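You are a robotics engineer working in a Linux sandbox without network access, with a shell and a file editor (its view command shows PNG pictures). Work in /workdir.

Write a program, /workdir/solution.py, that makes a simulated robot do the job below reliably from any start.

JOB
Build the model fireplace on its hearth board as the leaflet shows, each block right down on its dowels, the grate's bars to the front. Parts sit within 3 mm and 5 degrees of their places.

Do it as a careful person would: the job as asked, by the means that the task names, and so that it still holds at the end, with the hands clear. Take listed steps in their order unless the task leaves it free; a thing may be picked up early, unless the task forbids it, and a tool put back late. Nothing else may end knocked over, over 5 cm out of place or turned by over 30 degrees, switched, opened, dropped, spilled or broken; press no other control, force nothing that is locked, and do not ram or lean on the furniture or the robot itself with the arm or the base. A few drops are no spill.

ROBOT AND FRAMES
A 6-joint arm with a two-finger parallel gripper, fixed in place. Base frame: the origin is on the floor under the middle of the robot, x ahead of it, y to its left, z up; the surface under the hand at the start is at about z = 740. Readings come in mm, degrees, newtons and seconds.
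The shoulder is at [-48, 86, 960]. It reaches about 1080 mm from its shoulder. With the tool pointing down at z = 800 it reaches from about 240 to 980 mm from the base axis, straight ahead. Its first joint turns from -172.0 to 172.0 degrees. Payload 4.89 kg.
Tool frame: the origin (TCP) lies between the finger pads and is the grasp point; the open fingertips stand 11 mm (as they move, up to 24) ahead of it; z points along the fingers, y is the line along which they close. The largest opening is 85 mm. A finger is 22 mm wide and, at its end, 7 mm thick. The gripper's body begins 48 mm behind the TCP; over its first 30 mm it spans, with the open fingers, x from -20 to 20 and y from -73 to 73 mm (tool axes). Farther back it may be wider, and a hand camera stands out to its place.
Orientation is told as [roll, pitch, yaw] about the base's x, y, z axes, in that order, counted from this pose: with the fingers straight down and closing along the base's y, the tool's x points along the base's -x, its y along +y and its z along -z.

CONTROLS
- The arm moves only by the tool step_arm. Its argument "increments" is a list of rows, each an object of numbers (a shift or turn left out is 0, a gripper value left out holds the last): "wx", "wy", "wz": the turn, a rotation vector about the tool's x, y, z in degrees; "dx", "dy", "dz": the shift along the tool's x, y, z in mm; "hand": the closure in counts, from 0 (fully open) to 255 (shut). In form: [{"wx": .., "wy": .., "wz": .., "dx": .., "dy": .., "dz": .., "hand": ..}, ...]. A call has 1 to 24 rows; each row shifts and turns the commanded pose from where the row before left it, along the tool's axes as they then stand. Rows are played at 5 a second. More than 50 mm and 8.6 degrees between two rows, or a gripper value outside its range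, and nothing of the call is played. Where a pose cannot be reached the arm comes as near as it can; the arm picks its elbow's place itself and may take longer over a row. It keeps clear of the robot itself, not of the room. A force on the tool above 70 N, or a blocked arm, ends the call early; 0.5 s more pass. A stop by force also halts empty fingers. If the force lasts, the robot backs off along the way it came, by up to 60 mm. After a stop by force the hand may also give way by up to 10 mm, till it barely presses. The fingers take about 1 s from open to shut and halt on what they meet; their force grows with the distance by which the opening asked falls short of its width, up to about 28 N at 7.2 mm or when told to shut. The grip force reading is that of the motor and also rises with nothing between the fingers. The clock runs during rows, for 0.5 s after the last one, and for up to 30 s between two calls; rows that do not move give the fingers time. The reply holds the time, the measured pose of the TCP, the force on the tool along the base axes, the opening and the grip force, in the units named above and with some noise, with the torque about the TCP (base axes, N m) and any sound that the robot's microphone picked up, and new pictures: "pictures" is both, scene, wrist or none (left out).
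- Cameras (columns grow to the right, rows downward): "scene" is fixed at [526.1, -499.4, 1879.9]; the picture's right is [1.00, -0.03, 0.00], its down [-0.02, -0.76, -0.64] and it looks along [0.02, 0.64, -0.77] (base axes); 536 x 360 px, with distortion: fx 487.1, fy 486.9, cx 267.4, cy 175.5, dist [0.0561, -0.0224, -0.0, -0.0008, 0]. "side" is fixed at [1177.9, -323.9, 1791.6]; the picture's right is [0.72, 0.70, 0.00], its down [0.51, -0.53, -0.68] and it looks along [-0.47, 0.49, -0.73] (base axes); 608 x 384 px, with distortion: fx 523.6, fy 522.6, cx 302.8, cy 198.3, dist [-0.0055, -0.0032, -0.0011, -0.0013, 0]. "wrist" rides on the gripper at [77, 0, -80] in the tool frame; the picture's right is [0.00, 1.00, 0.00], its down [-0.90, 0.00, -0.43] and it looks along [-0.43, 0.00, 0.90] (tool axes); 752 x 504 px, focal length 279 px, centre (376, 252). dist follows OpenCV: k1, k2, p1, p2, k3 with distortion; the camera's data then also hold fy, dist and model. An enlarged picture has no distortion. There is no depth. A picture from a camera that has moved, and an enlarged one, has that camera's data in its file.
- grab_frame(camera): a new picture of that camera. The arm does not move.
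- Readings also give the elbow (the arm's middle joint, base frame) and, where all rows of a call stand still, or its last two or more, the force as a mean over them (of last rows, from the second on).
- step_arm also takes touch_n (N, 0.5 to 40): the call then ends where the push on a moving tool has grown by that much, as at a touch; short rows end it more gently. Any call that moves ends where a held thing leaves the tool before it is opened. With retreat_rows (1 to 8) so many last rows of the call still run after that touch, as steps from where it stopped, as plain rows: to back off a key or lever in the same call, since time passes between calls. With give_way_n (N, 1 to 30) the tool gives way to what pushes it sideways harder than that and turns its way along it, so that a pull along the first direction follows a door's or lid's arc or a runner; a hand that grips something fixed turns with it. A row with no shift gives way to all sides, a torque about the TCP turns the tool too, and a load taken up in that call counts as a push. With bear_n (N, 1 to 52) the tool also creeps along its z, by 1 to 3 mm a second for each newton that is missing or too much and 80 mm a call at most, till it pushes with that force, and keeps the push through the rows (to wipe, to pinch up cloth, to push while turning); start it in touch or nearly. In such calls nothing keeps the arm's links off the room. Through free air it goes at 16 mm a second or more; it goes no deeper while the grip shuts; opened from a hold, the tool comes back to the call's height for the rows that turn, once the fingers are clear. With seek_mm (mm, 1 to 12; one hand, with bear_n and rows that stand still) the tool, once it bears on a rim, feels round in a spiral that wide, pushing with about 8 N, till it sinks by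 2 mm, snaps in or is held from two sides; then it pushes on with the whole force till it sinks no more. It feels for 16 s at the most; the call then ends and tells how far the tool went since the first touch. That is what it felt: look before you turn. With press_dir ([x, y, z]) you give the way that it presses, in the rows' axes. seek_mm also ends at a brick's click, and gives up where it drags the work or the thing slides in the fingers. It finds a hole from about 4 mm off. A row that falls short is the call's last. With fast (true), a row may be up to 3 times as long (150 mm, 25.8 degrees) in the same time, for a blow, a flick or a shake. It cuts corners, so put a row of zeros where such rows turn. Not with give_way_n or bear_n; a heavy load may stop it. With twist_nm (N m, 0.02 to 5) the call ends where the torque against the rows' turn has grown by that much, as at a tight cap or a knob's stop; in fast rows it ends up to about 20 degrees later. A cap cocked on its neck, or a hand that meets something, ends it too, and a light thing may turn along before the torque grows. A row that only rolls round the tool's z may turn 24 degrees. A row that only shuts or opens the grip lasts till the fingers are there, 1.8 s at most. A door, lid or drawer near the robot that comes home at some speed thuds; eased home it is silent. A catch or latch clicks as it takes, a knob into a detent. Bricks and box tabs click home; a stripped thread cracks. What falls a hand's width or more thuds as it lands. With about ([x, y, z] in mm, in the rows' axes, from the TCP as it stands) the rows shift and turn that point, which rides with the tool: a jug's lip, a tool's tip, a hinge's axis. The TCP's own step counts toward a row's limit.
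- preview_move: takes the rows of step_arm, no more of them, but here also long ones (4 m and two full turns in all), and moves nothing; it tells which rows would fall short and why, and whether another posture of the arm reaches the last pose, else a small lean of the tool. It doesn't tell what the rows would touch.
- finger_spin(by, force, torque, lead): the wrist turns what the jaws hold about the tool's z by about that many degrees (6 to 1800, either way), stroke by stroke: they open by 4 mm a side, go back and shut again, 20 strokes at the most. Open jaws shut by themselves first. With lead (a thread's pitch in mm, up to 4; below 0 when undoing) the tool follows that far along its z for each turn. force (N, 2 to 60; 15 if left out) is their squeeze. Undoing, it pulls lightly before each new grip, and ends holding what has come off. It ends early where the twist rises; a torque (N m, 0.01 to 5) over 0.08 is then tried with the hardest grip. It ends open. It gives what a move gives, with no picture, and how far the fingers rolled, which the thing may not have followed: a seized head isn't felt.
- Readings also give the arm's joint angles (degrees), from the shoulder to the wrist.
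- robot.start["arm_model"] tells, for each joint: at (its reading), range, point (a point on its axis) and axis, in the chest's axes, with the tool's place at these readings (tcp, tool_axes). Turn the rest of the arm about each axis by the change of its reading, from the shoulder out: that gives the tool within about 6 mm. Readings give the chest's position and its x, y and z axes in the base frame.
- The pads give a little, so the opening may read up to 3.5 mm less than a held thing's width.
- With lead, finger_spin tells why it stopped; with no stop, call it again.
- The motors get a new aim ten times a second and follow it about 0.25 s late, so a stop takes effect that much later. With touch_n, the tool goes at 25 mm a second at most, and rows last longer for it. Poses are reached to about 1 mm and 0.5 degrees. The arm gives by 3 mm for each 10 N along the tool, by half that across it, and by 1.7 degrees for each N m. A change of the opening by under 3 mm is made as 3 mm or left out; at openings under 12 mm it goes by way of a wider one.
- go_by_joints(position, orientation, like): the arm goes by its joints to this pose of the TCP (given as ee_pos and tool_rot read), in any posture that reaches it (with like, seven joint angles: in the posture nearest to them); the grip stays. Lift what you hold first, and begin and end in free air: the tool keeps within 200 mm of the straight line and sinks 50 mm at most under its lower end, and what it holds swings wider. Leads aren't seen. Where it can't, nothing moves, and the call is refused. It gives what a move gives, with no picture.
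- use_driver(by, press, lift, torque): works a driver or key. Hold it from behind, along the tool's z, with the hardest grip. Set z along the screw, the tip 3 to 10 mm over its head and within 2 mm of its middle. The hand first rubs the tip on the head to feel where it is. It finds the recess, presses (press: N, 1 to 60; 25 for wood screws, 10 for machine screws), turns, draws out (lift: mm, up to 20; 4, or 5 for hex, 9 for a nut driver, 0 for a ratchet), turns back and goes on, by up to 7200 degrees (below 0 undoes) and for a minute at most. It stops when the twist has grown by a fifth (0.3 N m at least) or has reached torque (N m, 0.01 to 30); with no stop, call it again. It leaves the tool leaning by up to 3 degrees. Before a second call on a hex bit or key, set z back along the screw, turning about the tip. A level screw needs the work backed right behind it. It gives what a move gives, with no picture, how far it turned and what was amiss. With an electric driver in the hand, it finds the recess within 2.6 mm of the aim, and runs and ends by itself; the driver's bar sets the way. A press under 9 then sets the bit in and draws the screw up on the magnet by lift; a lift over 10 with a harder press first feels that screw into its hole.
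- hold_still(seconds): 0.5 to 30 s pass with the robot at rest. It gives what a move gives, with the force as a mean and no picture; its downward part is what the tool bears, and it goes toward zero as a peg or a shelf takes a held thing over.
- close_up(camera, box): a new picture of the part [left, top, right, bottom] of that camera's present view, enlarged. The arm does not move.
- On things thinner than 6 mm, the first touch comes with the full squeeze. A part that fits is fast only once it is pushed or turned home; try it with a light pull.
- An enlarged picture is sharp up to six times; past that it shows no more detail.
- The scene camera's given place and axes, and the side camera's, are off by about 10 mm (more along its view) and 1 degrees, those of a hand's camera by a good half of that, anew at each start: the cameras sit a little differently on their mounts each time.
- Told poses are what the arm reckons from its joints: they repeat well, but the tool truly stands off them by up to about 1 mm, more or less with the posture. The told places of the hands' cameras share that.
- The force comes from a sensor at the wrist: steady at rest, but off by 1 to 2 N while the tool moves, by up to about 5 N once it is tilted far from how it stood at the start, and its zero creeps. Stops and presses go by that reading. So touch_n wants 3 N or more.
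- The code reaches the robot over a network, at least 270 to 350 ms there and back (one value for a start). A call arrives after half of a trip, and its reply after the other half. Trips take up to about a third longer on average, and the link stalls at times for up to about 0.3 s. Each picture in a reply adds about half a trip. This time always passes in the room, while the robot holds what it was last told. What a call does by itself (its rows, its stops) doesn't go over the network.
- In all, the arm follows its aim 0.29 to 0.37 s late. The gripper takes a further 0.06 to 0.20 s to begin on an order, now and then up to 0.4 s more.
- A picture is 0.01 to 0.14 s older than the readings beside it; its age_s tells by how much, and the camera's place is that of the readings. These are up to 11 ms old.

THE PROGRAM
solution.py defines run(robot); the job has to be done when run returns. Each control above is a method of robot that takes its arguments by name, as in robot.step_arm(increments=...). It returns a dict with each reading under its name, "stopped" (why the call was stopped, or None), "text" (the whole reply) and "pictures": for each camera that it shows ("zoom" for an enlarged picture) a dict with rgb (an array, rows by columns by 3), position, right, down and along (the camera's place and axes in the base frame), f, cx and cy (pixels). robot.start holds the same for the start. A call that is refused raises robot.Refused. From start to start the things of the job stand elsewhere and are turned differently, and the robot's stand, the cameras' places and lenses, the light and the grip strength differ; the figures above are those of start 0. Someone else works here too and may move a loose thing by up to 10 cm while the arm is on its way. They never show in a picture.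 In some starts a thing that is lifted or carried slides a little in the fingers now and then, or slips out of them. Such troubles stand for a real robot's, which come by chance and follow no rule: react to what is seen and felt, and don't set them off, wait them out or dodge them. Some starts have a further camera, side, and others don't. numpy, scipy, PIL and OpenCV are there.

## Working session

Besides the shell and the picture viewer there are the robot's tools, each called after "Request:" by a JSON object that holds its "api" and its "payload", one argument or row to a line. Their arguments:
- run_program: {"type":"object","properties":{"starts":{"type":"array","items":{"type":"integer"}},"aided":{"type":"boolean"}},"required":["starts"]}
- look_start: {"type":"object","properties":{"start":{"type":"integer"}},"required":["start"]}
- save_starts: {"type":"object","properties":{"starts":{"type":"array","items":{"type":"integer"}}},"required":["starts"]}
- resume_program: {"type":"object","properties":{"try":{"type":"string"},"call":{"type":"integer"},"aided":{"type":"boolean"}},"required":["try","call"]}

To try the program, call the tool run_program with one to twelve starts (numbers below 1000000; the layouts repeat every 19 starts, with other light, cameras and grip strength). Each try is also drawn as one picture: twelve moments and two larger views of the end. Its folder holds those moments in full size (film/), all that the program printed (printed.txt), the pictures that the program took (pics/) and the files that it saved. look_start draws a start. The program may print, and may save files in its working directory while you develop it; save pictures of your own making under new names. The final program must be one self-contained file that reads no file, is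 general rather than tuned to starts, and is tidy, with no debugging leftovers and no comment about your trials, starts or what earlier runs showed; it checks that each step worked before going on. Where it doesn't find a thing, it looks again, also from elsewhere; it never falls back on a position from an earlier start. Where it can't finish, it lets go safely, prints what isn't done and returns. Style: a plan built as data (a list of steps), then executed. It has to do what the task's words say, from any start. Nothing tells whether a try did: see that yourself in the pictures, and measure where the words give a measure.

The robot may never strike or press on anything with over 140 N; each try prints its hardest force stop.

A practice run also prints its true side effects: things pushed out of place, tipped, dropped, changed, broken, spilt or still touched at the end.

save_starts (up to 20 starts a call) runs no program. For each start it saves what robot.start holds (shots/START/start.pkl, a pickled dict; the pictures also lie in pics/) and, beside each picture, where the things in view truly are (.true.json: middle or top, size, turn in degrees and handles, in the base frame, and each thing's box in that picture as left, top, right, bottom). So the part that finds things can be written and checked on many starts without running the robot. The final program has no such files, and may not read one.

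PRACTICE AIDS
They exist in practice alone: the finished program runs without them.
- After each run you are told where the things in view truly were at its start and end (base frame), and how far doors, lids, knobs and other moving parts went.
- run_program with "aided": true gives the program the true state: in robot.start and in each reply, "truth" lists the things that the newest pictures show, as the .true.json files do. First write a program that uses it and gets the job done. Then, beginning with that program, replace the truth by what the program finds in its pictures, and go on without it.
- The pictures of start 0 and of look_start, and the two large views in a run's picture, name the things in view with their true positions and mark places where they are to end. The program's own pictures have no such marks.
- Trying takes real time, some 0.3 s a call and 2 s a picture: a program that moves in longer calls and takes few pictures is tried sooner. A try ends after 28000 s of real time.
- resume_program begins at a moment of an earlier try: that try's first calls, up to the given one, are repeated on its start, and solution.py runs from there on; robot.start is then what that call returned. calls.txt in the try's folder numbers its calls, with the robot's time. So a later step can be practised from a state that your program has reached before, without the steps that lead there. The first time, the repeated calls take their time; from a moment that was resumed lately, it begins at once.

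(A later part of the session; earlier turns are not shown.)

```bash
cd /workdir; cat src/60_scout.py src/70_build.py; cat tmp/hooks.py tmp/h_drop.py
```

```text
# ---------------------------------------------------------------- looking round

TABLE_TOP = 740.0
OVERHEAD = 345.0
BIG_FIRST = [PANEL, BREAST, PIER, WIDE, SLIM, LINTEL, COPING, RACK, GRATE, POT]


class Scout:
    """Moves the hand through free air, takes pictures, and keeps the room up to date."""

    def __init__(self, robot):
        self.robot, self.arm, self.camera = robot, Arm(robot), Camera()
        self.room = Room(self.arm.kinematics)
        self.frame = np.array(robot.start["pictures"]["wrist"]["rgb"].shape[1::-1])
        self.lens = self.rig = None
        self.done, self.calibrated, self.fresh = [], False, False

    def hand(self):
        return hand_shape(round(self.arm.width), round(self.arm.width))

    def travel(self, target, load=None):
        shape = Boxes.joined([self.hand().boxes] + ([load] if load else []))
        self.arm.follow(self.room.route(self.arm.aim, target, shape))

    def picture(self, middle=(0.5, 0.5), share=1.0):
        size = self.frame * np.clip(share, 0.2, 1)
        corner = np.clip(self.frame * middle - size / 2, 0, self.frame - size)
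        part = [int(v) for v in np.r_[corner, corner + size]]
        return self.robot.close_up(camera="wrist", box=part)["pictures"]["zoom"]

    def look(self, points=None):
        """A view of the given points, or else of all that lies before the fingers."""
        middle, share = (0.5, 0.0), 2 / 3
        if points is not None:
            self.lens.told = self.arm.at @ self.rig
            pixels = np.clip(self.lens.pixels(points) / self.frame, 0, 1)
            middle, share = (pixels.min(0) + pixels.max(0)) / 2, np.ptp(pixels, axis=0).max() + 0.1
        return View(self.camera, self.picture(middle, share), Thing(self.hand(), self.arm.at))

    def visit(self, poses):
        """Go to the first of the poses that is free; False if none is."""
        room, hand = self.room, self.hand().boxes
        for at in poses:
            path = room.clearance([at], hand, room.obstacles(berth=1)) > 0 and room.route(self.arm.aim, at, hand)
            if path:
                self.arm.follow(path)
                return True
        return False

    def facing(self, point, yaw, pitch=0, roll=0, distance=220):
        """Poses from which the camera faces a point, nearest first; yaw counts from the table's back."""
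        slant = tool_pose((0, 0, 0), heading(self.room.table.pose[:, 1]) + yaw, pitch, roll)
        return [moved(slant, point - apply(slant, CAMERA + np.array([-0.2, 0, 0.98]) * (distance + more)))
                for more in (0, 30, 60, 100, 150)]

    def overview(self):
        """Pictures from high up, in a fan before the robot."""
        pictures = []
        self.arm.go(raised(self.arm.aim, TABLE_TOP + OVERHEAD + 15 - self.arm.aim[2, 3]))
        bearings = (0, 30, 60) if heading(self.arm.aim[:, 3]) < 30 else (60, 30, 0)
        for bearing in bearings:
            place = apply(pose(rz=bearing), [560, 0, TABLE_TOP + OVERHEAD + 15])
            self.arm.go(tool_pose(place, bearing))
            pictures.append((self.picture(), self.arm.at))
        self.camera.learn_wood([p for p, _ in pictures])
        views = [View(self.camera, p, Thing(self.hand(), at)) for p, at in pictures]
        self.lens, self.rig = copy.copy(views[-1]), inverse(self.arm.at) @ views[-1].told
        return views

    def scan(self):
        """Views from high up, all along the table."""
        table, views = self.room.table, []
        stations = [(-0.38, -0.1, 1), (-0.27, 0.2, 1), (-0.15, -0.1, 1), (0, 0, 1), (0, 0, -1),
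                    (0.14, -0.1, -1), (0.27, 0.2, -1), (0.38, 0, -1)]
        for along, back, side in stations:
            at = table.pose @ tool_pose([along * table.kind.size[0], back * table.kind.size[1], OVERHEAD],
                                        90 + 90 * side)
            inward = -unit(at[:3, 3] * [1, 1, 0])
            poses = [moved(at, inward * pull) for pull in range(0, 300, 15)]
            if self.visit(t for t in poses if self.arm.kinematics.posture(moved(t, -12 * inward))):
                if self.arm.width > 3:
                    self.arm.set_width(0)
                views.append(self.look())
        return views

    def inspect(self, point):
        """Close views of a point from all round."""
        views = []
        for side in (-135, -45, 45, 135):
            ways = [way for slant in (35, 25, 12) for way in
                    [(side, slant - 11, 0), (side + 90, -11, -slant), (side - 90, -11, slant)]]
            if self.visit(t for way in ways for t in self.facing(point, *way, distance=190)[:3]):
                views.append(self.look(point + corners(box(-70, 70, -70, 70, 0, 60))))
        return views

    def settle_in(self):
        """Find the table and the hearth, and calibrate the camera on the hearth."""
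        room = self.room
        self.camera.mount, room.hearth, room.fixtures = np.eye(4), None, []
        wide = self.overview()
        room.table, room.walls = find_table(wide, TABLE_TOP)
        views = self.scan()
        room.hearth, _ = calibrate(self.camera, wide + views, find_hearth(wide + views, room.table, HEARTH),
                                   [room.table], 1e-3)
        room.table, room.walls = find_table(views, TABLE_TOP)
        self.survey(wide + views, [])
        close = []
        for yaw, pitch, roll in [(0, 0, -20), (-80, 0, 0), (0, 22, 0), (0, -10, 0), (80, 0, 0), (0, 0, 20)]:
            if self.visit(self.facing(raised(room.hearth.pose, SLAB_TOP)[:3, 3], yaw, pitch, roll)):
                close.append(self.look())
        room.hearth, sure = calibrate(self.camera, wide + views + close, room.hearth, [room.table], 3)
        note("calibrated", None, None, sure, [10 * support(outlines([v], room.hearth, [room.table], 1.5), room.hearth, 0.9) for v in wide + views + close])
        if sure < SURE or len(close) < 3:
            raise Trouble("the camera could not be calibrated")
        room.table, room.walls = find_table(views, room.hearth.pose[2, 3])
        self.calibrated = True
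        return wide + views

    def survey(self, views, kinds, doubtful=(), closely=False):
        """Find the things that stand about. Returns the survey, and the kinds that it did not find."""
        room = self.room
        survey = Survey(views, [room.table, room.walls, room.hearth], room.loose + room.fixtures)
        survey.find_fixtures()
        fixtures = survey.known[3:]
        missing = [kind for kind in sorted(kinds, key=BIG_FIRST.index) if not survey.find(kind)]
        if closely:
            missing = [kind for kind in sorted(missing + doubtful, key=BIG_FIRST.index) if not survey.find_fallen(kind)]
        room.loose = survey.known[3 + len(fixtures):]
        room.fixtures = fixtures + survey.clutter()
        note("survey", views, None, len(missing), [10 * t.sure for t in survey.known[3:]])
        return survey, missing

    def take_stock(self, kinds):
        """Find everything on the table anew. After a setback the first kind may lie in any way."""
        room = self.room
        doubtful = kinds[:1] if self.calibrated else []
        if self.calibrated:
            views = self.scan()
            guess = find_hearth(views, room.table, hearth_with(self.done))
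            room.hearth, _ = fit(best_views(views, guess.middle, 4), guess, [room.table])
        else:
            views = self.settle_in()
        survey, missing = self.survey(views, kinds[len(doubtful):])
        if missing or doubtful:
            for blob in survey.leftovers(1)[:4]:
                views = views + self.inspect(survey.grid.outline(blob)[0][:3, 3])
            self.survey(views, kinds[len(doubtful):], doubtful, closely=True)
        self.fresh = True

    def look_out(self, at):
        """From high over a pose, make sure that nothing has been moved since the last survey."""
        poses = (raised(at, self.room.table.pose[2, 3] + height - at[2, 3]) for height in range(260, 120, -20))
        fresh, self.fresh = self.fresh, False
        if self.visit(poses):
            view = View(self.camera, self.picture(), Thing(self.hand(), self.arm.at))
            strange = cv2.morphologyEx(view.unexplained(self.room.things()), cv2.MORPH_OPEN, disc(9))
            note("lookout", view, self.room.hearth, strange.sum(), [b.sum() for b in blobs(strange, 20)])
            if blobs(strange, 100) and not fresh:
                raise Trouble("something has been moved")


# ---------------------------------------------------------------- building

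GIVE = 0.3
SEATED = 1.2
SETBACKS = 14


@dataclass
class Load:
    """A part in the fingers: its pose in the tool's frame when it was gripped, and now."""

    kind: Kind
    grasp: Grasp
    gripped: np.ndarray
    imprint: Imprint = None

    def __post_init__(self):
        self.held = self.gripped

    def tool(self, at):
        """The tool's pose that holds the part at a pose."""
        return at @ inverse(self.held)


class Builder(Scout):
    """Carries out the steps of a plan, and checks each."""

    def __init__(self, robot):
        super().__init__(robot)
        self.load = None

    def place(self, step):
        return self.room.hearth.pose @ pose(*step.place)

    def in_hand(self):
        return Thing(self.load.kind, self.arm.at @ self.load.held)

    def choose(self, step):
        """The next move towards a step, and whether it ends in the step's place."""
        parts = [part for part in self.room.loose if part.kind is step.kind]
        places = [(0.0, self.place(step) @ pose(rz=turn)) for turn in step.kind.turns]
        for planner in (plan_next, plan_shift):
            moves = [move for move in (planner(self.room, part, places) for part in parts) if move]
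            if moves:
                move = min(moves, key=lambda m: m.cost)
                return move, any(move.target is place for _, place in places)
        raise Trouble(f"the {step.name} can't be reached" if parts else f"the {step.name} is not in sight")

    def aim_at(self, move):
        """Look at a part from just above. Returns whether it faces the way that the move was planned for."""
        room, part, grasp = self.room, move.part, move.grasp
        self.arm.set_width(grasp.width + GRIP_PLAY)
        self.look_out(grasp.taking(part))
        self.travel(raised(grasp.taking(part), move.lift))
        view = self.look(part.points)
        turns = (0, 90, 180, 270) if part.kind.turns == (0,) and part.upright else (0,)
        fits = [fit([view], Thing(part.kind, part.pose @ pose(rz=turn)), room.things(part)) for turn in turns]
        seen, sure = best = max(fits, key=lambda f: f[1])
        note("pre", view, seen, sure, numbers(inverse(part.pose) @ seen.pose))
        if sure < SURE:
            raise Trouble(f"the {part.kind.name} is no longer where it was")
        round_part = len(part.kind.turns) > 2 and part.upright
        part.pose = moved(part.pose, seen.middle - part.middle) if round_part else seen.pose
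        return best is fits[0]

    def take(self, move):
        """Grip a part and lift it."""
        arm, room, part, grasp = self.arm, self.room, move.part, move.grasp
        arm.go(raised(grasp.taking(part), move.lift))
        if arm.lower(move.lift, step=5):
            raise Trouble(f"the fingers met something on their way to the {part.kind.name}")
        error = numbers(inverse(arm.at) @ grasp.taking(part))
        arm.set_width(0)
        note("grip", None, None, arm.width - grasp.width, error)
        if abs(arm.width - grasp.width) > 4:
            raise Trouble(f"the {part.kind.name} is not in the fingers")
        room.loose.remove(part)
        self.load = Load(part.kind, grasp, pose(error[0], 0, error[2], ry=error[4]) @ inverse(grasp.tool))
        view = self.look(self.in_hand().points)
        note("gripped", view, self.in_hand())
        self.load.imprint = Imprint(view, self.in_hand())
        arm.go(raised(arm.aim, move.lift), 15)

    def track(self):
        """See whether the part has slid in the fingers."""
        load = self.load
        if abs(self.arm.width - load.grasp.width) > 4:
            raise Trouble(f"the {load.kind.name} has left the fingers")
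        view = self.look(apply(self.arm.at @ load.gripped, load.kind.points))
        slide, sure = load.imprint.slide(view)
        load.held = slide @ load.gripped
        note("held", view, self.in_hand(), sure, numbers(pose(z=-12) @ slide @ pose(z=12)))

    def carry(self, target, height):
        load = self.load
        self.arm.follow(self.room.carry(self.arm.aim, raised(load.tool(target), height),
                                        load.grasp.hand(), hanging(load.kind, load.held)))
        self.track()

    def sight_hearth(self):
        """Measure again where the hearth stands, past the part in the fingers."""
        room = self.room
        view = self.look(room.hearth.points)
        hearth, sure = fit([view], room.hearth, room.things(room.hearth) + [self.in_hand()], (3, 1.5, 0.8))
        note("hearth", view, hearth, sure, numbers(inverse(room.hearth.pose) @ hearth.pose))
        if sure < 0.3:
            raise Trouble("the hearth board is no longer where it was")
        room.hearth = hearth

    def over(self, target):
        """How far the part in the fingers is over a pose."""
        return self.in_hand().pose[2, 3] - target[2, 3]

    def thread(self, target, gate, floor):
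        """Feel a part past a gate and down to a height over its place. Returns the place as felt."""
        arm = self.arm
        for offset in gate.offsets:
            tried = moved(target, self.room.hearth.pose[:3, :2] @ offset)
            arm.settle(self.load.tool(raised(tried, gate.level + 2)))
            for force in gate.forces:
                depth = self.over(target) - floor
                if depth > SEATED:
                    arm.lower(depth + (0 if floor else 2 + GIVE * force), force)
                    note("push", None, None, force, [self.over(target), *offset])
            self.track()
            if self.over(target) < gate.level - 3:
                return moved(tried, -self.room.hearth.pose[:3, 1] * offset[1])
            arm.go(raised(arm.aim, gate.level + 5 - self.over(target)), 5)
        raise Trouble(f"the {self.load.kind.name} does not go down into its place")

    def set_down(self, target):
        """Lower the part till it stands."""
        self.arm.settle(self.load.tool(raised(target, 5)))
        touched = self.arm.lower(14)
        note("stand", None, None, touched, [self.over(target)])
        if not touched or self.over(target) > 3:
            raise Trouble(f"the {self.load.kind.name} does not come to stand")

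    def let_go(self, height):
        self.arm.set_width(self.load.grasp.width + RELEASE_PLAY)
        self.load = None
        self.arm.go(raised(self.arm.aim, height), 15)

    def press(self, step, target):
        """Press a block home with the shut fingers, and feel that it is right down."""
        arm, room = self.arm, self.room
        arm.set_width(0)
        spots = [apply(target, [x, y, step.kind.size[2] + tip_length(0)]) for x, y in step.press]
        yaws = sorted(heading(target[:, 0]) + np.arange(0, 360, 90),
                      key=lambda yaw: abs(wrapped(yaw - tool_angles(arm.aim)[0])))
        for force in (20, 40):
            heights = []
            for spot in spots:
                free = [at for at in (tool_pose(spot, yaw) for yaw in yaws)
                        if room.clearance([raised(at, 3)], self.hand().boxes, room.obstacles()) > 2]
                if not free:
                    raise Trouble(f"there is no room to press the {step.name}")
                self.travel(raised(free[0], 24))
                arm.lower(12, step=4) or arm.lower(15 + GIVE * force, force)
                heights.append(arm.at[2, 3] - spot[2])
                arm.go(raised(free[0], 24))
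            note("press", None, None, force, heights)
            if max(heights) < SEATED:
                return
        raise Trouble(f"the {step.name} is not right down")

    def confirm(self, step, target):
        """See that a part stands in its place."""
        part = Thing(step.kind, target)
        view = self.look(part.points)
        seen, sure = fit([view], part, self.room.things(), (3, 1.5, 0.8))
        note("placed", view, seen, sure, numbers(inverse(part.pose) @ seen.pose))

    def relocate(self, move):
        """Put a part down elsewhere on the table."""
        self.carry(move.target, move.drop)
        self.set_down(move.target)
        self.let_go(move.drop)
        self.room.loose.append(Thing(move.part.kind, move.target))

    def install(self, step, move):
        """Put a part into its place on the hearth."""
        room = self.room
        place = inverse(room.hearth.pose) @ move.target
        self.carry(move.target, move.drop)
        self.sight_hearth()
        target = felt = room.hearth.pose @ place
        self.arm.go(raised(self.load.tool(target), move.drop))
        for gate, floor in zip(step.gates, [gate.level + 6 for gate in step.gates[1:]] + [0]):
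            felt = self.thread(felt, gate, floor)
        if not step.gates:
            self.set_down(target)
        self.let_go(move.drop)
        self.confirm(step, target)
        room.hearth = Thing(hearth_with(self.done + [step]), room.hearth.pose)
        if step.press:
            self.press(step, self.place(step))
        self.done.append(step)

    def advance(self, step):
        """One move towards a step: into its place, or to where it can be taken better."""
        move, final = self.choose(step)
        note("== " + step.name, None, None, final, np.r_[tool_angles(move.grasp.tool), move.grasp.tool[:3, 3], move.lift, move.drop, 10 * move.part.pose[2, :3]])
        if self.aim_at(move):
            self.take(move)
            self.install(step, move) if final else self.relocate(move)

    def rise(self, shape):
        """Go straight up till a shape in the tool's frame is clear, or as far as the arm reaches."""
        arm, height = self.arm, self.room.hover(self.arm.aim, shape)
        path = (raised(arm.aim, h + 10) for h in np.arange(0, 20 if height is None else height, 10))
        arm.follow(list(itertools.takewhile(arm.kinematics.posture, path)))

    def free_hand(self):
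        """After a setback: put down what is still held, and rise clear."""
        arm, room, load = self.arm, self.room, self.load
        if load and arm.width > 5:
            part = self.in_hand()
            self.rise(hanging(load.kind, load.held))
            for _, target in spots(room, part, [lying(part.kind, part.pose)]):
                way = approach(room, Thing(part.kind, target), target @ load.grasp.tool, load.grasp, RELEASE_PLAY)
                if way:
                    self.carry(target, way[1])
                    self.set_down(target)
                    self.let_go(way[1])
                    return
            raise Trouble(f"there is no room to put the {load.kind.name} down")
        self.load = None
        if room.hearth:
            self.rise(self.hand().boxes)

    def carry_out(self, plan):
        """Work through the plan, taking stock afresh after each setback."""
        for _ in range(SETBACKS):
            try:
                self.free_hand()
                self.take_stock([step.kind for step in plan if step not in self.done])
                for step in plan:
                    for _ in range(10):
                        if step not in self.done:
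                            self.advance(step)
                    if step not in self.done:
                        raise Trouble(f"the {step.name} does not get to its place")
                return
            except Trouble as trouble:
                note("TROUBLE " + str(trouble))


def run(robot):
    builder = Builder(robot)
    builder.carry_out(PLAN)
    builder.visit(builder.facing(raised(builder.room.hearth.pose, 150)[:3, 3], 0, 45, distance=260))
    note("end", builder.look(), builder.room.hearth)
    left = [step.name for step in PLAN if step not in builder.done]
    print("Not done: " + ", ".join(left) if left else "The fireplace is built.")

import pickle, time, traceback, io, sys
_log=open('log.txt','w'); _n=[0]
_View_init=View.__init__
def _vi(self,camera,picture,hand=None):
    _View_init(self,camera,picture,hand); self.picture=picture; self.w=round(_B.arm.width)
View.__init__=_vi
def note_sure(t,s): t.sure=s
def _pack(v):
    p={k:v.picture[k] for k in('position','right','down','along','f','cx','cy')}
    p['jpg']=cv2.imencode('.png',v.picture['rgb'])[1]
    return p,(v.w,v.hand.pose)
def note(tag,view=None,thing=None,value=0,vec=()):
    _n[0]+=1
    tr=''
    if thing is not None and _B.truth and tag!='lookout':
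        pts=thing.kind.points if thing.kind.name!='hearth board' else HEARTH.points
        mid=apply(thing.pose,(pts.min(0)+pts.max(0))/2)
        c=[t for t in _B.truth if t['name'].endswith(thing.kind.name)]
        if c:
            t=min(c,key=lambda t:np.linalg.norm(t['centre']-mid))
            tr='true-est(tool) %s yaw %.0f tilt %s'%(np.round((t['centre']-mid)@_B.arm.at[:3,:3],1).tolist(),(t['yaw']-heading(thing.pose[:,0])+90)%180-90,t['tilt'])
    print(f'{_n[0]:3d} c{_B.calls if _B else 0} {tag:10s} {float(value):.2f}',np.round(np.array(vec,float),1).tolist(),tr,file=_log,flush=True)
    if tag.startswith('TROUBLE'): print('c%d'%_B.calls,tag[8:70])
    if view is not None:
        vs=view if isinstance(view,list) else [view]; cam=vs[0].camera
        pickle.dump(dict(views=[_pack(v) for v in vs],kind=thing and thing.kind.name,pose=thing and thing.pose,mount=cam.mount,zoom=cam.zoom,wood=cam.wood,hearth=_B.room.hearth.pose,done=[s.name for s in _B.done],truth=_B.truth,
            clutter=[(s.own,s.frame) for t in _B.room.fixtures if t.kind.name=='clutter' for s in t.kind.solids],
            things=[(t.kind.name,t.pose,t.kind.size) for t in _B.room.things()]),open(f'n{_n[0]:03d}_{tag}.pkl','wb'))
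_B=None
_bi=Builder.__init__
def _merge(new):
    T=_B.truth=list(_B.truth or []); fresh=[]
    for t in new:
        same=[x for x in T if x['name']==t['name'] and not any(x is f for f in fresh)]
        full=len([x for x in T if x['name']==t['name']])>=(2 if t['name'] in('log rack','brick pier') else 1)
        if same:
            x=min(same,key=lambda x:np.linalg.norm(np.subtract(x['centre'],t['centre'])))
            if full or np.linalg.norm(np.subtract(x['centre'],t['centre']))<12: T[:]=[y for y in T if y is not x]
        T.append(t); fresh.append(t)
class _Count:
    def __init__(s,r): s.r=r
    def __getattr__(s,k):
        v=getattr(s.r,k)
        if k in('step_arm','close_up','grab_frame','hold_still'):
            def f(**kw):
                _B.calls+=1; out=v(**kw)
                if out.get('truth'): _merge(out['truth'])
                if out.get('stopped') and 'as much as was asked' not in out['stopped']: print('    stop c%d:'%_B.calls,out['stopped'][:110],np.round(numbers(inverse(_B.room.hearth.pose)@_B.in_hand().pose)[:3]) if _B.load else '',file=_log,flush=True)
                return out
            return f
        return v
def _binit(self,robot):
    global _B; _B=self; self.calls=0; self.truth=None; _bi(self,_Count(robot))
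Builder.__init__=_binit
_run=run
def run(robot):
    t0=time.time()
    if 'arm_model' in robot.start: pickle.dump({k:robot.start[k] for k in('arm_model','chest position','ee_pos')},open('start.pkl','wb'))
    try: _run(robot)
    except Exception: traceback.print_exc(file=_log); _log.flush(); print('EXC',sys.exc_info()[1])
    print('calls',_B.calls,'t',_B.arm.reading['time_s'],'real',round(time.time()-t0))
class _Stop(BaseException): pass
_rng=None; _dropped=set(); _last=[None]
_carry=Builder.carry
def _carry2(self,target,height):
    global _rng
    if _rng is None: _rng=np.random.default_rng(int(abs(self.robot.start['ee_pos'][0]*1000+self.robot.start['ee_pos'][1]*10))+SEED)
    n=len(self.done); load=self.load
    if n in _dropped or _rng.random()>CHANCE[n]: _dropped.add(n); return _carry(self,target,height)
    _dropped.add(n)
    path=self.room.carry(self.arm.aim,raised(load.tool(target),height),load.grasp.hand(),hanging(load.kind,load.held))
    k=int(_rng.integers(0,len(path))); first=max(0,k-16); self.arm.follow(path[:first]); chunk=path[first:k+3]
    rows=[dict(zip(("dx","dy","dz","wx","wy","wz"),map(float,numbers(inverse(a)@b)))) for a,b in zip([self.arm.aim]+chunk,chunk)]
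    rows[k-first]['hand']=int(max(0,(OPEN-load.grasp.width-14)*3))
    self.arm._call(rows); self.arm.aim=self.arm.at; self.arm.set_width(0)
    note('DROPPED %s row %d/%d'%(load.kind.name,k,len(path)),None,None,0,numbers(inverse(self.room.hearth.pose)@path[k]@load.held)[:3]); _last[0]=load.kind
    raise Trouble('let fall')
Builder.carry=_carry2
_stock=Builder.take_stock; _lost=[0]
def _stock2(self,kinds):
    _stock(self,kinds)
    lost=Counter(kinds)-Counter(t.kind for t in self.room.loose)
    known=self.room.loose+[Thing(s.kind,self.place(s)) for s in self.done]
    for k in set(lost)|({_last[0]} if _last[0] else set()):
        for t in _B.truth:
            if t['name'].endswith(k.name):
                near=min([np.linalg.norm(p.middle-t['centre']) for p in known if p.kind is k],default=999)
                note('LANDED '+k.name,None,None,near,[*apply(inverse(self.room.hearth.pose),t['centre']),t['tilt']])
                if k in lost and near>15:
                    _lost[0]+=1
                    if _lost[0]==2: note('lost',self.inspect(np.array(t['centre']))+self.scan(),Thing(k,pose(*t['centre']))); print('LOST',k.name); raise _Stop
    if not lost: _lost[0]=0
    _last[0]=None
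Builder.take_stock=_stock2
_run0=_run
def _run(robot):
    try: _run0(robot)
    except _Stop: pass
SEED=1; CHANCE=[.25,.2,.2,.35,.35,.35,.6,.5,.5,.5,.6,.6]
```

```bash
cd /workdir; cat tmp/t4.py; cat tmp/dev.py; cat tmp/ed.py; cat tmp/sum.py; cat tmp/t17.py; cat tmp/t29.py; cat tmp/t15.py; du -sh runs; df -h . | tail -1
```

```text
exec(open('/workdir/tmp/rooms.py').read())
ims=[]
for s in map(int,sys.argv[1:]):
    room=true_room(s); out=[]; t0=time.time(); paths=[]; first=copy.copy(room); first.loose=list(room.loose); tc=0; last=None
    for k,step in enumerate(PLAN):
        place=room.hearth.pose@pose(*step.place); targets=[(0,place@pose(rz=t)) for t in step.kind.turns]
        for _ in range(2):
            parts=[p for p in room.loose if p.kind is step.kind]
            ms=[m for m in (plan_next(room,p,targets) for p in parts) if m]; direct=bool(ms)
            if not ms: ms=[m for m in (plan_shift(room,p,targets) for p in parts) if m]
            if not ms: out.append(step.name+':NONE'); room.loose.remove(parts[0]); break
            m=min(ms,key=lambda m:m.cost); a=tool_angles(m.grasp.tool)
            if m.grasp.cost>1.7 and not(step.kind is PANEL and m.grasp.cost<3): out.append(f'{step.name}:{m.grasp.cost:.1f} tilt{a[1]:.0f} lean{m.grasp.lean} x{np.hypot(*apply(m.grasp.tool,[0,0,24])[:2]):.0f} {"" if direct else "SHIFT"}')
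            A=raised(m.grasp.taking(m.part),m.lift); B=raised(m.target@m.grasp.tool,m.drop)
            if last is not None:
                try: room.route(last,A,m.grasp.hand(10))
                except Trouble: out.append(step.name+' NOROUTE')
            room.loose.remove(m.part); t1=time.time(); last=B
            try:
                P=room.carry(A,B,m.grasp.hand(),hanging(step.kind,inverse(m.grasp.tool))); paths.append((np.array([p[:3,3] for p in [A]+P]),tuple(int(v) for v in np.random.randint(0,220,3))))
                if max(p[2,3] for p in P)>max(A[2,3],B[2,3])+25: out.append(f'{step.name} high {max(p[2,3] for p in P)-740:.0f}')
            except Trouble: out.append(step.name+' NOCARRY')
            tc+=time.time()-t1
            if direct: break
            room.loose.append(Thing(step.kind,m.target))
        room.hearth=Thing(hearth_with(PLAN[:k+1]),room.hearth.pose)
    print(s,round(time.time()-t0),round(tc),out,flush=True)
    cv2.imwrite(f'/workdir/tmp/plan{s}.png',draw_room(first,paths))
import pickle,sys,glob,json,time
_src=''.join(open(f).read() for f in sorted(glob.glob('/workdir/src/[0-9]*.py')))
exec(compile(_src,'/workdir/tmp/_all.py','exec')); open('/workdir/tmp/_all.py','w').write(_src)
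np.set_printoptions(precision=2,suppress=True,linewidth=170)
load=lambda f:pickle.load(open(f,'rb'))
KINDS={'hearth board':HEARTH,'log rack':RACK,'brick pier':PIER,'fire grate':GRATE,'chimney breast':BREAST,'brick wall panel':PANEL,'brick lintel':LINTEL,'wide chimney block':WIDE,'slim chimney block':SLIM,'chimney coping':COPING,'chimney pot':POT,'leaflet':LEAFLET}
def true_things(T):
    out=[]
    for t in T:
        if t['name'] in KINDS:
            p=pose(*t['centre'][:2],740,rz=t['yaw'])
            if t['name']=='chimney breast': p=p@pose(y=6.5)
            out.append(Thing(KINDS[t['name']],p))
    return out
def overlay(rgb,view,thing,others=[],wire=False):
    im=np.ascontiguousarray(rgb[...,::-1]).copy(); S=lambda q:tuple((q*16).astype(int))
    if wire:
        for s in thing.kind.solids:
            cv2.polylines(im,[(cv2.convexHull(view.pixels(apply(thing.pose,s.points)).astype('f4'))*16).astype(int)],True,(255,255,0),1,cv2.LINE_AA,4)
    for o in outlines([view],thing,others,0.8):
        for q,f in zip(view.pixels(apply(thing.pose,o.points)),o.found): cv2.circle(im,S(q),24,(0,255,0) if f else (0,0,255),-1,cv2.LINE_AA,4)
    return im
def sheet(ims,cols,name,w=None):
    if w: ims=[cv2.resize(i,(w,int(w*504/752)),interpolation=cv2.INTER_AREA) for i in ims]
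    while len(ims)%cols: ims.append(ims[0]*0)
    cv2.imwrite(name,np.vstack([np.hstack(ims[j:j+cols]) for j in range(0,len(ims),cols)]))
def camof(s):
    m,z,w=load('/workdir/tmp/cams.pkl')[s]; return Camera(m,z,w)
def wire(im,view,thing,k=1,off=(0,0),col=(255,255,0)):
    for s in thing.kind.solids:
        cv2.polylines(im,[(cv2.convexHull(((view.pixels(apply(thing.pose,s.points))-off+.5)*k-.5).astype('f4'))*16).astype(int)],True,col,1,cv2.LINE_AA,4)
    return im
def crop(p,view,thing,size=500,pad=1.3,draw=True,gamma=0.7):
    px=view.pixels(thing.points); c=(px.min(0)+px.max(0))/2; r=np.ptp(px,axis=0).max()/2*pad; k=size/(2*r); off=c-r
    im=cv2.warpAffine(np.ascontiguousarray(p['rgb'][...,::-1]),np.array([[k,0,(-off[0]+.5)*k-.5],[0,k,(-off[1]+.5)*k-.5]]),(size,size),flags=cv2.INTER_CUBIC)
    im=(255*(im/255)**gamma).astype('u1')
    return wire(im,view,thing,k,off) if draw else im
ALLK={k.name:k for k in [HEARTH,GRATE,RACK,BREAST,PIER,PANEL,LINTEL,WIDE,SLIM,COPING,POT,LEAFLET,TAPE]}
def unpack(d):
    cam=Camera(d['mount'],d['zoom'],d['wood']); out=[]
    for p,(w,at) in d['views']:
        p['rgb']=cv2.imdecode(p['jpg'],1); v=View(cam,p,Thing(hand_shape(w,w),at)); v.picture=p; out.append(v)
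    return out
_KIN=[]
def noted_room(d):
    if not _KIN: _KIN.append(Kinematics(load('/workdir/shots/0/start.pkl')))
    room=Room(_KIN[0])
    for n,p,size in d['things']:
        if n=='table': room.table,room.walls=[Thing(k,p) for k in furniture(*size[:2])]
        elif n=='hearth board': room.hearth=Thing(hearth_with([s for s in PLAN if s.name in d['done']]),p)
        elif n in("leaflet","glue bottle","tape roll"): room.fixtures.append(Thing(ALLK[n],p))
        elif n in ALLK: room.loose.append(Thing(ALLK[n],p))
    if d['clutter']: room.fixtures.append(Thing(Kind('clutter',(0,0,0),[Solid('stone',o,f) for o,f in d['clutter']],margin=2.0),np.eye(4)))
    return room
def noted(f):
    """view, thing, others, dict from a note file"""
    d=load(f); v=unpack(d)[0]; room=noted_room(d); d['picture']=v.picture
    thing=Thing(room.hearth.kind if d['kind']=='hearth board' else ALLK[d['kind']],d['pose'])
    return v,thing,[t for t in room.things() if not(t.kind.name==thing.kind.name and apart(t.pose,thing.pose)[0]<12)],d
def cropfit(p,view,thing,others,size=500,pad=1.3,gamma=0.7,reach=0.8):
    px=view.pixels(thing.points); c=(px.min(0)+px.max(0))/2; r=np.ptp(px,axis=0).max()/2*pad; k=size/(2*r); off=c-r
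    im=crop(p,view,thing,size,pad,False,gamma)
    for o in outlines([view],thing,others,reach):
        q=view.pixels(apply(thing.pose,o.points)); e=np.abs(((q-o.marks)*o.normals).sum(1))
        for a,m,f,ee in zip(q,o.marks,o.found,e):
            good=f and ee<max(1.2,0.6*reach*view.scale(thing.middle))
            cv2.circle(im,tuple((((a-off+.5)*k-.5)*16).astype(int)),28,(0,255,0) if good else (0,255,255) if f else (0,0,255),-1,cv2.LINE_AA,4)
    return im
def note(*a): pass
def note_sure(t,s): t.sure=s
def sub(p,*pairs):
    p='/workdir/src/'+p+'.py'; s=open(p).read()
    for a,b in pairs:
        assert s.count(a)==1,(p,s.count(a),a); s=s.replace(a,b)
    open(p,'w').write(s)
def between(p,a,b,new):
    p='/workdir/src/'+p+'.py'; s=open(p).read(); i=s.index(a); j=s.index(b,i) if b else len(s)
    open(p,'w').write(s[:i]+new+s[j:])
import sys,re
for d in sys.argv[1:]:
    print('==',d); line=''
    for l in open(d+'/log.txt'):
        m=re.match(r'\s*(\d+) c(\d+) (.*?) +(-?[\d.]+) (\[.*?\])(.*)',l)
        if not m:
            if 'stop' in l or 'Error' in l: line+=' !'+l.strip()[:110].replace('the held thing left the tool','LEFT')
            continue
        n,c,tag,val,vec,tr=m.groups(); vec=eval(vec); val=float(val); tr=tr.replace('true-est(tool)','').replace('yaw','y').replace('tilt','t').replace(', ',' ')
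        e=[float(x) for x in re.findall(r'-?[\d.]+',tr)]
        if tag=='held':
            if any(vec) or val<.4 or (e and max(map(abs,e[:3]))>1.5): line+=f' held#{n} {val} ({vec[0]} {vec[2]} {vec[4]}){tr}'
        elif tag=='push': line+=f' p{val:.0f}:{vec[0]}'+(f'@{vec[1]},{vec[2]}' if any(vec[1:]) else '')
        elif tag=='stand': line+=f' stand {vec[0]}'
        elif tag=='press': line+=f' PRESS{val:.0f} {vec}'
        elif tag=='hearth':
            if max(map(abs,vec))>1 or val<0.45: line+=f' HEARTH#{n} {val} {vec[:2]}'
        elif tag=='pre':
            if val<0.7: line+=f' PRE#{n} {val}'
        elif tag=='placed':
            if val<0.6 or max(map(abs,vec))>1.5: line+=f' PLACED#{n} {val} {vec[:2]+vec[5:]}'
        elif tag=='lookout':
            if val>0: line+=f' LOOK#{n} {vec}'
        elif tag=='survey':
            if val>0: line+=f' SURVEY#{n} -{val:.0f}'
        elif tag=='calibrated': line+=f' cal {val} {min(vec[-6:])}'
        elif tag.startswith('TROUBLE'): line+=' '+tag[:50]
        elif tag.startswith('=='): print(line); line=f'c{c} {tag[3:15]}'+('' if val else ' (shift)')
        elif tag not in('grip','gripped'): line+=f' {tag}#{n} {val} {vec}'
    print(line)
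exec(open('/workdir/tmp/dev.py').read())
for r in sys.argv[1:]:
    d=load(sorted(glob.glob(r+'/n*_end.pkl'))[-1]); T=d['truth']
    h=[t for t in T if t['name']=='hearth board'][0]; H=pose(*h['centre'][:2],740,rz=h['yaw'])
    print(r, 'est-true hearth', numbers(inverse(H)@d['hearth']))
    for t in T:
        print('  ',t['name'].ljust(20),apply(inverse(H),t['centre']),t['size'],round(wrapped(t['yaw']-h['yaw']),1),t['tilt'], {k:v for k,v in t.items() if k not in('name','centre','size','yaw','tilt','box','boxes')} if r==sys.argv[1] else '')
exec(open('/workdir/tmp/dev.py').read())
ims=[]
for f in sys.argv[1:]:
    d=load(glob.glob(f'runs/{f}/n*_lost.pkl')[0]); vs=unpack(d); c=d['pose'][:3,3]; r=max(ALLK[d['kind']].size)/2+15
    th=Thing(Kind('x',(0,0,0),[cuboid('stone',-r,r,-r,r,-1,1)]),pose(*c)); vs=sorted([v for v in vs if v.shows(v.pixels(c),5)],key=lambda v:-v.scale(c))[:4]
    row=[crop(v.picture,v,th,280,pad=1,draw=False) for v in vs]; ims+=row+[row[0]*0]*(4-len(row))
sheet(ims,4,'tmp/o.png')
exec(open('/workdir/tmp/dev.py').read())
# re-run the survey of notes: FILE[:doubtful kind] ...
for a in sys.argv[1:]:
    f,*dk=a.split(':'); f=glob.glob(f)[0]; d=load(f); vs=unpack(d); room=noted_room(d); sc=Scout.__new__(Scout); sc.room=room; room.loose=[]; room.fixtures=[]
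    kinds=[s.kind for s in PLAN if s.name not in d['done']]; doubt=[k for k in kinds if dk and dk[0] in k.name][:1]
    for k in doubt: kinds.remove(k)
    t0=time.time(); s,miss=sc.survey(vs,kinds,doubt,bool(dk))
    print(f[5:],len(vs),'views; missing',[k.name for k in miss],'%.0fs'%(time.time()-t0),' '.join('%s %.2f%s'%(t.kind.name.split()[-1],t.sure,'' if t.upright else t.pose[2,:3].round(1).tolist()) for t in room.loose))
2.5G	runs
/dev/vda        252G  4.0G   78G   5% /
```

```bash
cd /workdir; ls runs/019_start3 | tail -8; ls runs/*/n*_lost.pkl; grep -h "LANDED\|DROPPED" runs/019_start*/log.txt | cut -c1-120 | head -70; grep -h " press " runs/014_start0/log.txt runs/019_start8/log.txt | cut -c1-80; python3 tmp/t17.py runs/014_start0 | cut -c1-200
```

```text
n030_hearth.pkl
n032_held.pkl
n034_survey.pkl
n035_survey.pkl
n037_lost.pkl
printed.txt
solution.py
start.pkl
runs/019_start13/n099_lost.pkl
runs/019_start14/n067_lost.pkl
runs/019_start3/n037_lost.pkl
runs/019_start9/n063_lost.pkl
 36 c115 DROPPED chimney breast row 0/15 0.00 [221.2, 83.6, 29.0] 
 40 c145 LANDED chimney breast 6.96 [220.1, 101.1, 39.9, 0.0] 
 57 c190 DROPPED brick pier row 8/11 0.00 [-69.9, -22.5, 88.3] 
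 61 c223 LANDED brick pier 3.26 [-60.1, -143.4, 10.9, 90.0] 
 62 c223 LANDED brick pier 4.25 [440.3, -5.9, 42.9, 0.0] 
 97 c321 DROPPED wall panel row 3/20 0.00 [-246.3, 91.2, 29.1] 
101 c346 LANDED wall panel 1.55 [-245.5, 99.4, 39.9, 0.0] 
131 c430 DROPPED wide chimney block row 11/16 0.00 [-95.6, 3.1, 179.6] 
135 c457 LANDED wide chimney block 3.18 [-171.9, 11.2, 30.9, 163.0] 
194 c627 DROPPED chimney coping row 15/23 0.00 [-104.1, 3.7, 181.8] 
198 c658 LANDED chimney coping 3.93 [-175.0, 2.4, 9.9, 0.0] 
 27 c93 DROPPED log rack row 0/26 0.00 [-160.3, 130.3, 22.3] 
 31 c124 LANDED log rack 0.76 [-47.7, 15.9, 48.1, 0.0] 
 32 c124 LANDED log rack 0.96 [-165.8, 128.7, 11.1, 0.0] 
 58 c192 DROPPED brick pier row 16/29 0.00 [124.3, 34.0, 71.7] 
 62 c224 LANDED brick pier 3.79 [153.6, 137.5, 26.1, 90.0] 
 63 c224 LANDED brick pier 3.54 [-388.1, 139.6, 42.1, 0.0] 
 94 c330 LANDED brick pier 585.76 [502.4, -68.3, 84.1, 85.0] 
 95 c330 LANDED brick pier 3.31 [-76.0, 22.7, 79.1, 0.0] 
 99 c361 LANDED brick pier 587.79 [504.3, -69.1, 84.1, 85.0] 
103 c396 LANDED brick pier 588.38 [505.2, -67.5, 81.1, 84.0] 
104 c396 LANDED brick pier 3.30 [-76.1, 22.7, 79.1, 0.0] 
108 c426 LANDED brick pier 586.98 [503.6, -68.5, 84.1, 85.0] 
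109 c426 LANDED brick pier 3.30 [-76.2, 22.6, 79.1, 0.0] 
113 c457 LANDED brick pier 587.09 [503.5, -69.7, 83.1, 85.0] 
114 c457 LANDED brick pier 3.30 [-76.1, 22.6, 79.1, 0.0] 
118 c488 LANDED brick pier 587.02 [503.2, -71.5, 84.1, 85.0] 
119 c488 LANDED brick pier 3.30 [-76.3, 22.8, 79.1, 0.0] 
125 c557 LANDED brick pier 587.02 [503.6, -68.5, 83.1, 85.0] 
126 c557 LANDED brick pier 3.30 [-76.1, 22.7, 79.1, 0.0] 
130 c588 LANDED brick pier 586.21 [502.8, -68.8, 84.1, 85.0] 
131 c588 LANDED brick pier 3.30 [-76.3, 22.6, 79.1, 0.0] 
100 c328 DROPPED wide chimney block row 1/17 0.00 [267.2, -33.4, 29.0] 
104 c357 LANDED wide chimney block 3.04 [288.1, -45.5, 30.8, 0.0] 
152 c501 DROPPED chimney pot row 8/16 0.00 [7.5, 126.4, 193.9] 
156 c530 LANDED chimney pot 1.00 [8.2, 125.8, 10.8, 0.0] 
  9 c48 DROPPED fire grate row 6/14 0.00 [-64.0, -99.6, 42.7] 
 13 c87 LANDED fire grate 3.34 [-66.6, -105.5, 9.8, 0.0] 
 28 c122 DROPPED log rack row 9/17 0.00 [-132.5, -109.4, 25.1] 
 32 c152 LANDED log rack 0.58 [-164.3, -125.3, 10.8, 0.0] 
 33 c152 LANDED log rack 0.50 [148.6, -127.1, 10.8, 0.0] 
 90 c306 DROPPED wall panel row 14/16 0.00 [-24.7, 40.8, 150.5] 
 94 c329 LANDED wall panel 999.00 [50.1, 141.0, 63.8, 90.0] 
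 98 c355 LANDED wall panel 999.00 [50.0, 141.1, 63.8, 90.0] 
 18 c71 DROPPED log rack row 0/13 0.00 [-9.8, -160.7, 22.3] 
 22 c111 LANDED log rack 0.74 [-250.4, -99.1, 11.1, 0.0] 
 23 c111 LANDED log rack 1.22 [-3.3, -166.6, 11.1, 0.0] 
 38 c146 DROPPED log rack row 1/22 0.00 [-221.0, -103.9, 23.4] 
 42 c186 LANDED log rack 0.69 [-224.1, -105.9, 11.1, 0.0] 
 43 c186 LANDED log rack 1.37 [-46.1, 15.2, 48.1, 0.0] 
 58 c221 DROPPED chimney breast row 3/18 0.00 [201.7, 77.0, 113.2] 
 62 c248 LANDED chimney breast 999.00 [325.6, 65.4, 26.1, 90.0] 
 66 c274 LANDED chimney breast 999.00 [325.7, 65.1, 26.1, 90.0] 
 18 c71 DROPPED log rack row 29/31 0.00 [-38.8, 24.1, 79.9] 
 22 c102 LANDED log rack 259.35 [-34.4, 15.3, 54.4, 90.0] 
 23 c102 LANDED log rack 1.14 [-252.4, -117.5, 11.4, 0.0] 
 36 c147 LANDED log rack 204.05 [-34.5, 25.1, 53.4, 90.0] 
 46 c148 DROPPED brick pier row 1/22 0.00 [303.9, -40.1, 29.0] 
 50 c179 LANDED brick pier 3.60 [-33.3, -169.2, 42.3, 0.0] 
 51 c179 LANDED brick pier 3.64 [328.0, -43.2, 42.3, 0.0] 
116 c358 DROPPED slim chimney block row 0/22 0.00 [295.5, 71.3, 29.1] 
120 c390 LANDED slim chimney block 4.24 [295.7, 53.8, 32.3, 0.0] 
139 c435 DROPPED chimney coping row 17/27 0.00 [-34.1, -97.7, 121.6] 
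143 c465 LANDED chimney coping 3.35 [-36.0, -102.3, 9.3, 0.0] 
166 c547 DROPPED chimney pot row 5/24 0.00 [208.6, 134.2, 22.8] 
170 c579 LANDED chimney pot 0.54 [229.6, 130.3, 11.3, 0.0] 
 27 c92 DROPPED log rack row 2/17 0.00 [269.0, -33.3, 53.0] 
 31 c123 LANDED log rack 0.69 [-47.6, 15.5, 48.0, 0.0] 
 32 c123 LANDED log rack 1.04 [274.7, -38.7, 11.0, 0.0] 
 54 c197 DROPPED chimney breast row 8/19 0.00 [33.9, -115.9, 29.0] 
 49 c173 press      20.00 [-0.1, -0.4] 
 60 c207 press      20.00 [-0.1, -0.2] 
 71 c240 press      20.00 [-0.2, -0.2] 
 84 c282 press      20.00 [-0.1, -0.1] 
 95 c314 press      20.00 [0.1, -0.0] 
108 c345 press      20.00 [0.5] 
120 c374 press      20.00 [0.7] 
131 c406 press      20.00 [0.4, 0.5] 
144 c437 press      20.00 [0.8] 
 40 c135 press      20.00 [0.2, 0.2] 
 62 c211 press      20.00 [0.1, 0.1] 
 73 c243 press      20.00 [0.0, 0.1] 
 86 c283 press      20.00 [0.3, 0.1] 
 97 c315 press      20.00 [0.2, 0.3] 
110 c346 press      20.00 [0.3] 
133 c422 press      20.00 [0.3] 
154 c498 press      20.00 [0.1, 0.3] 
181 c607 press      20.00 [0.3] 
runs/014_start0 est-true hearth [ 0.07 -0.81  0.01  0.    0.   -0.18]
   hearth board         [ 0. -0. 22.] [270.0, 135.0, 44.0] 0.0 0 {'foot_top_z': [740.0, 784.0]}
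   log rack             [48.35 14.71 48.  ] [30.0, 25.0, 22.0] 0.0 0 {'foot_top_z': [777.0, 799.0]}
   brick pier           [76.06 22.01 79.  ] [20.0, 53.0, 84.0] 0.0 0 {'foot_top_z': [777.0, 861.0]}
   log rack             [-47.13  14.26  48.  ] [30.0, 25.0, 22.0] 0.0 0 {'foot_top_z': [777.0, 799.0]}
   brick pier           [-75.99  22.54  79.  ] [20.0, 53.0, 84.0] -180.0 0 {'foot_top_z': [777.0, 861.0]}
   fire grate           [ 1.73 18.36 47.  ] [26.0, 20.0, 21.0] 0.0 0 {'foot_top_z': [777.0, 798.0]}
   chimney breast       [ 0.84  7.76 76.  ] [56.0, 52.0, 78.0] 0.0 0 {'foot_top_z': [777.0, 854.0]}
   brick wall panel     [ 0.02 41.73 76.  ] [131.0, 14.0, 78.0] 0.0 0 {'foot_top_z': [777.0, 854.0]}
   brick lintel         [ -0.32  21.93 126.  ] [172.0, 53.0, 22.0] 0.0 0 {'foot_top_z': [854.0, 877.0]}
   wide chimney block   [ -0.32  21.93 161.  ] [56.0, 48.0, 63.0] -180.0 0 {'foot_top_z': [870.0, 932.0]}
   slim chimney block   [  0.39  22.62 217.  ] [46.0, 32.0, 63.0] 0.0 0 {'foot_top_z': [925.0, 989.0]}
   chimney coping       [ -0.32  21.93 251.  ] [56.0, 42.0, 19.0] 0.0 0 {'foot_top_z': [982.0, 1001.0]}
   chimney pot          [ -0.32  21.93 265.  ] [17.0, 17.0, 23.0] 97.0 0 {'foot_top_z': [994.0, 1017.0]}
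   leaflet              [-40.82 173.27 145.  ] [420.0, 136.0, 290.0] -3.0 0 {'foot_top_z': [740.0, 1030.0]}
```

```bash
cd /workdir; (timeout 560 python3 tmp/t4.py 0 1 2 3 4 5 6 7 8 9 > tmp/a.txt 2>&1 &  timeout 560 python3 tmp/t4.py 10 11 12 13 14 15 16 17 18 > tmp/b.txt 2>&1; wait); cat tmp/a.txt tmp/b.txt | cut -c1-260
```

```text
0 33 29 ['left pier high 219']
1 32 27 ['wall panel:5.1 tilt-0 lean11 x48 ']
2 24 20 []
3 27 22 ['left log rack high 133', 'left pier high 219', 'right pier high 219', 'lintel:14.7 tilt-53 lean0.0 x7 SHIFT', 'lintel high 114', 'chimney pot:2.8 tilt-20 lean0 x0 ']
4 26 22 ['left pier high 219', 'lintel:2.4 tilt-0 lean0 x24 ', 'chimney pot:2.0 tilt10 lean0 x0 ']
5 24 21 []
6 26 23 []
7 24 21 ['lintel:3.9 tilt29 lean0 x2 ', 'chimney pot:4.4 tilt-37 lean0 x0 ']
Traceback (most recent call last):
  File "/workdir/tmp/t4.py", line 4, in <module>
    room=true_room(s); out=[]; t0=time.time(); paths=[]; first=copy.copy(room); first.loose=list(room.loose); tc=0; last=None
  File "<string>", line 5, in true_room
KeyError: 8
10 31 27 ['right log rack high 133']
11 34 30 ['left pier high 219', 'lintel:2.5 tilt10 lean0 x7 ', 'chimney pot:2.0 tilt10 lean0 x0 ']
Traceback (most recent call last):
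  File "/workdir/tmp/t4.py", line 4, in <module>
    room=true_room(s); out=[]; t0=time.time(); paths=[]; first=copy.copy(room); first.loose=list(room.loose); tc=0; last=None
  File "<string>", line 5, in true_room
KeyError: 12
```

```bash
cd /workdir; for r in runs/014_* runs/019_* runs/018_start0; do grep -h "== \|placed" $r/log.txt | awk '/==/{n=$4$5} /placed/{ if (n ~ /grate|log/) print n, $4,$5,$6,$10,$12,$13,$14,$15,$16}' | tr '\n' '|'; echo; done; grep -h "== \|placed" runs/014_* runs/019_*/log.txt 2>/dev/null | awk '/==/{n=$4$5} /placed/{ if (n !~ /grate|log/) a[n]=a[n]" "$4} END{for(k in a) print k,a[k]}'
```

```text
grate1.00 0.91 [1.5, -0.6, -0.2] [0.8, -0.4, 0.4] yaw 0|leftlog 0.98 [0.6, -0.7, 0.2] [0.6, 0.1, 0.2] yaw 0|rightlog 0.93 [0.4, 0.2, -0.0] [0.7, 0.3, 0.2] yaw 0|
grate1.00 0.90 [0.3, -0.4, -0.3] [-0.6, 0.3, -0.6] yaw 0|leftlog 0.88 [-0.1, -0.7, -0.0] [-0.6, 0.5, -0.8] yaw 0|rightlog 0.90 [0.5, 0.2, -0.0] [0.2, 0.1, -0.8] yaw -0|
grate1.00 0.91 [0.6, 0.4, 0.1] [0.2, 1.1, 0.5] yaw 0|leftlog 0.95 [-0.1, 0.2, 0.1] [-0.1, 0.3, 0.3] yaw 0|rightlog 0.91 [0.2, 0.1, 0.1] [1.4, -1.2, 0.3] yaw 0|
grate1.00 0.91 [0.8, -0.4, -0.4] [0.8, 0.8, -0.2] yaw 1|leftlog 0.81 [1.2, -0.9, -0.4] [1.1, 0.4, -0.4] yaw 1|rightlog 0.86 [-0.1, 0.2, -0.3] [0.3, 0.1, -0.4] yaw -0|
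grate1.00 0.91 [0.8, -0.2, -0.3] [0.6, 0.0, -0.6] yaw 0|leftlog 0.89 [-0.8, -0.4, -0.3] [0.7, 0.3, -0.8] yaw 0|rightlog 0.91 [0.3, -0.3, 0.2] [0.7, -0.1, -0.8] yaw -0|
grate1.00 0.98 [0.3, -0.1, -0.2] [0.9, -0.0, 0.3] yaw 0|leftlog 0.94 [-0.1, 0.8, -0.0] [0.9, -0.5, 0.1] yaw 0|rightlog 0.97 [-0.3, 1.1, 0.0] [0.2, -0.5, 0.1] yaw 0|
grate1.00 0.91 [-0.7, 0.9, 0.3] [0.5, 0.1, 0.6] yaw -0|leftlog 0.96 [0.3, 0.3, 0.0] [0.2, -0.2, 0.4] yaw 0|rightlog 0.94 [0.3, 1.0, 0.1] [0.5, -0.1, 0.4] yaw 0|
grate1.00 0.87 [1.2, 0.3, 0.6] [0.7, -0.2, 0.5] yaw -0|leftlog 0.91 [-0.3, 0.0, -0.0] [0.3, 0.2, 0.3] yaw 0|rightlog 0.92 [0.3, 0.8, -0.0] [0.8, 0.4, 0.3] yaw 0|
grate1.00 0.93 [-1.1, 0.4, 0.2] [0.6, 0.5, 0.2] yaw 0|leftlog 0.95 [-0.3, 0.1, -0.3] [1.3, 0.4, 0.1] yaw -0|rightlog 0.95 [-1.1, 0.2, -0.2] [1.1, 0.5, 0.1] yaw -0|
grate1.00 0.86 [-0.3, 0.2, -0.1] [1.2, 0.1, -0.0] yaw -0|
grate1.00 0.90 [-0.3, -0.3, -0.0] [1.0, -0.1, 0.0] yaw 0|leftlog 0.97 [0.1, 0.2, 0.2] [0.4, 0.4, -0.2] yaw -0|rightlog 0.96 [-0.4, -0.4, 0.3] [0.6, -0.1, -0.2] yaw -0|
grate1.00 0.86 [0.6, 0.4, -0.4] [0.9, -0.2, 0.3] yaw -0|leftlog 0.92 [0.4, -0.6, 0.1] [0.5, 0.0, 0.1] yaw 0|rightlog 0.89 [-0.0, 0.8, -0.2] [0.1, 0.5, 0.1] yaw 0|

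coping1.00  0.95 0.97 0.85
rightpier  0.95 0.97 0.95 0.91
chimneybreast  0.94 0.92 0.97 0.91 0.91
slimchimney  0.95 0.94 0.90
lintel1.00  0.84 0.93 0.83
chimneypot  0.92 0.91 0.94
wallpanel  0.96 1.00 1.00
leftpier  0.92 0.96 0.96 0.87 0.97
widechimney  0.85 0.93 0.91
```

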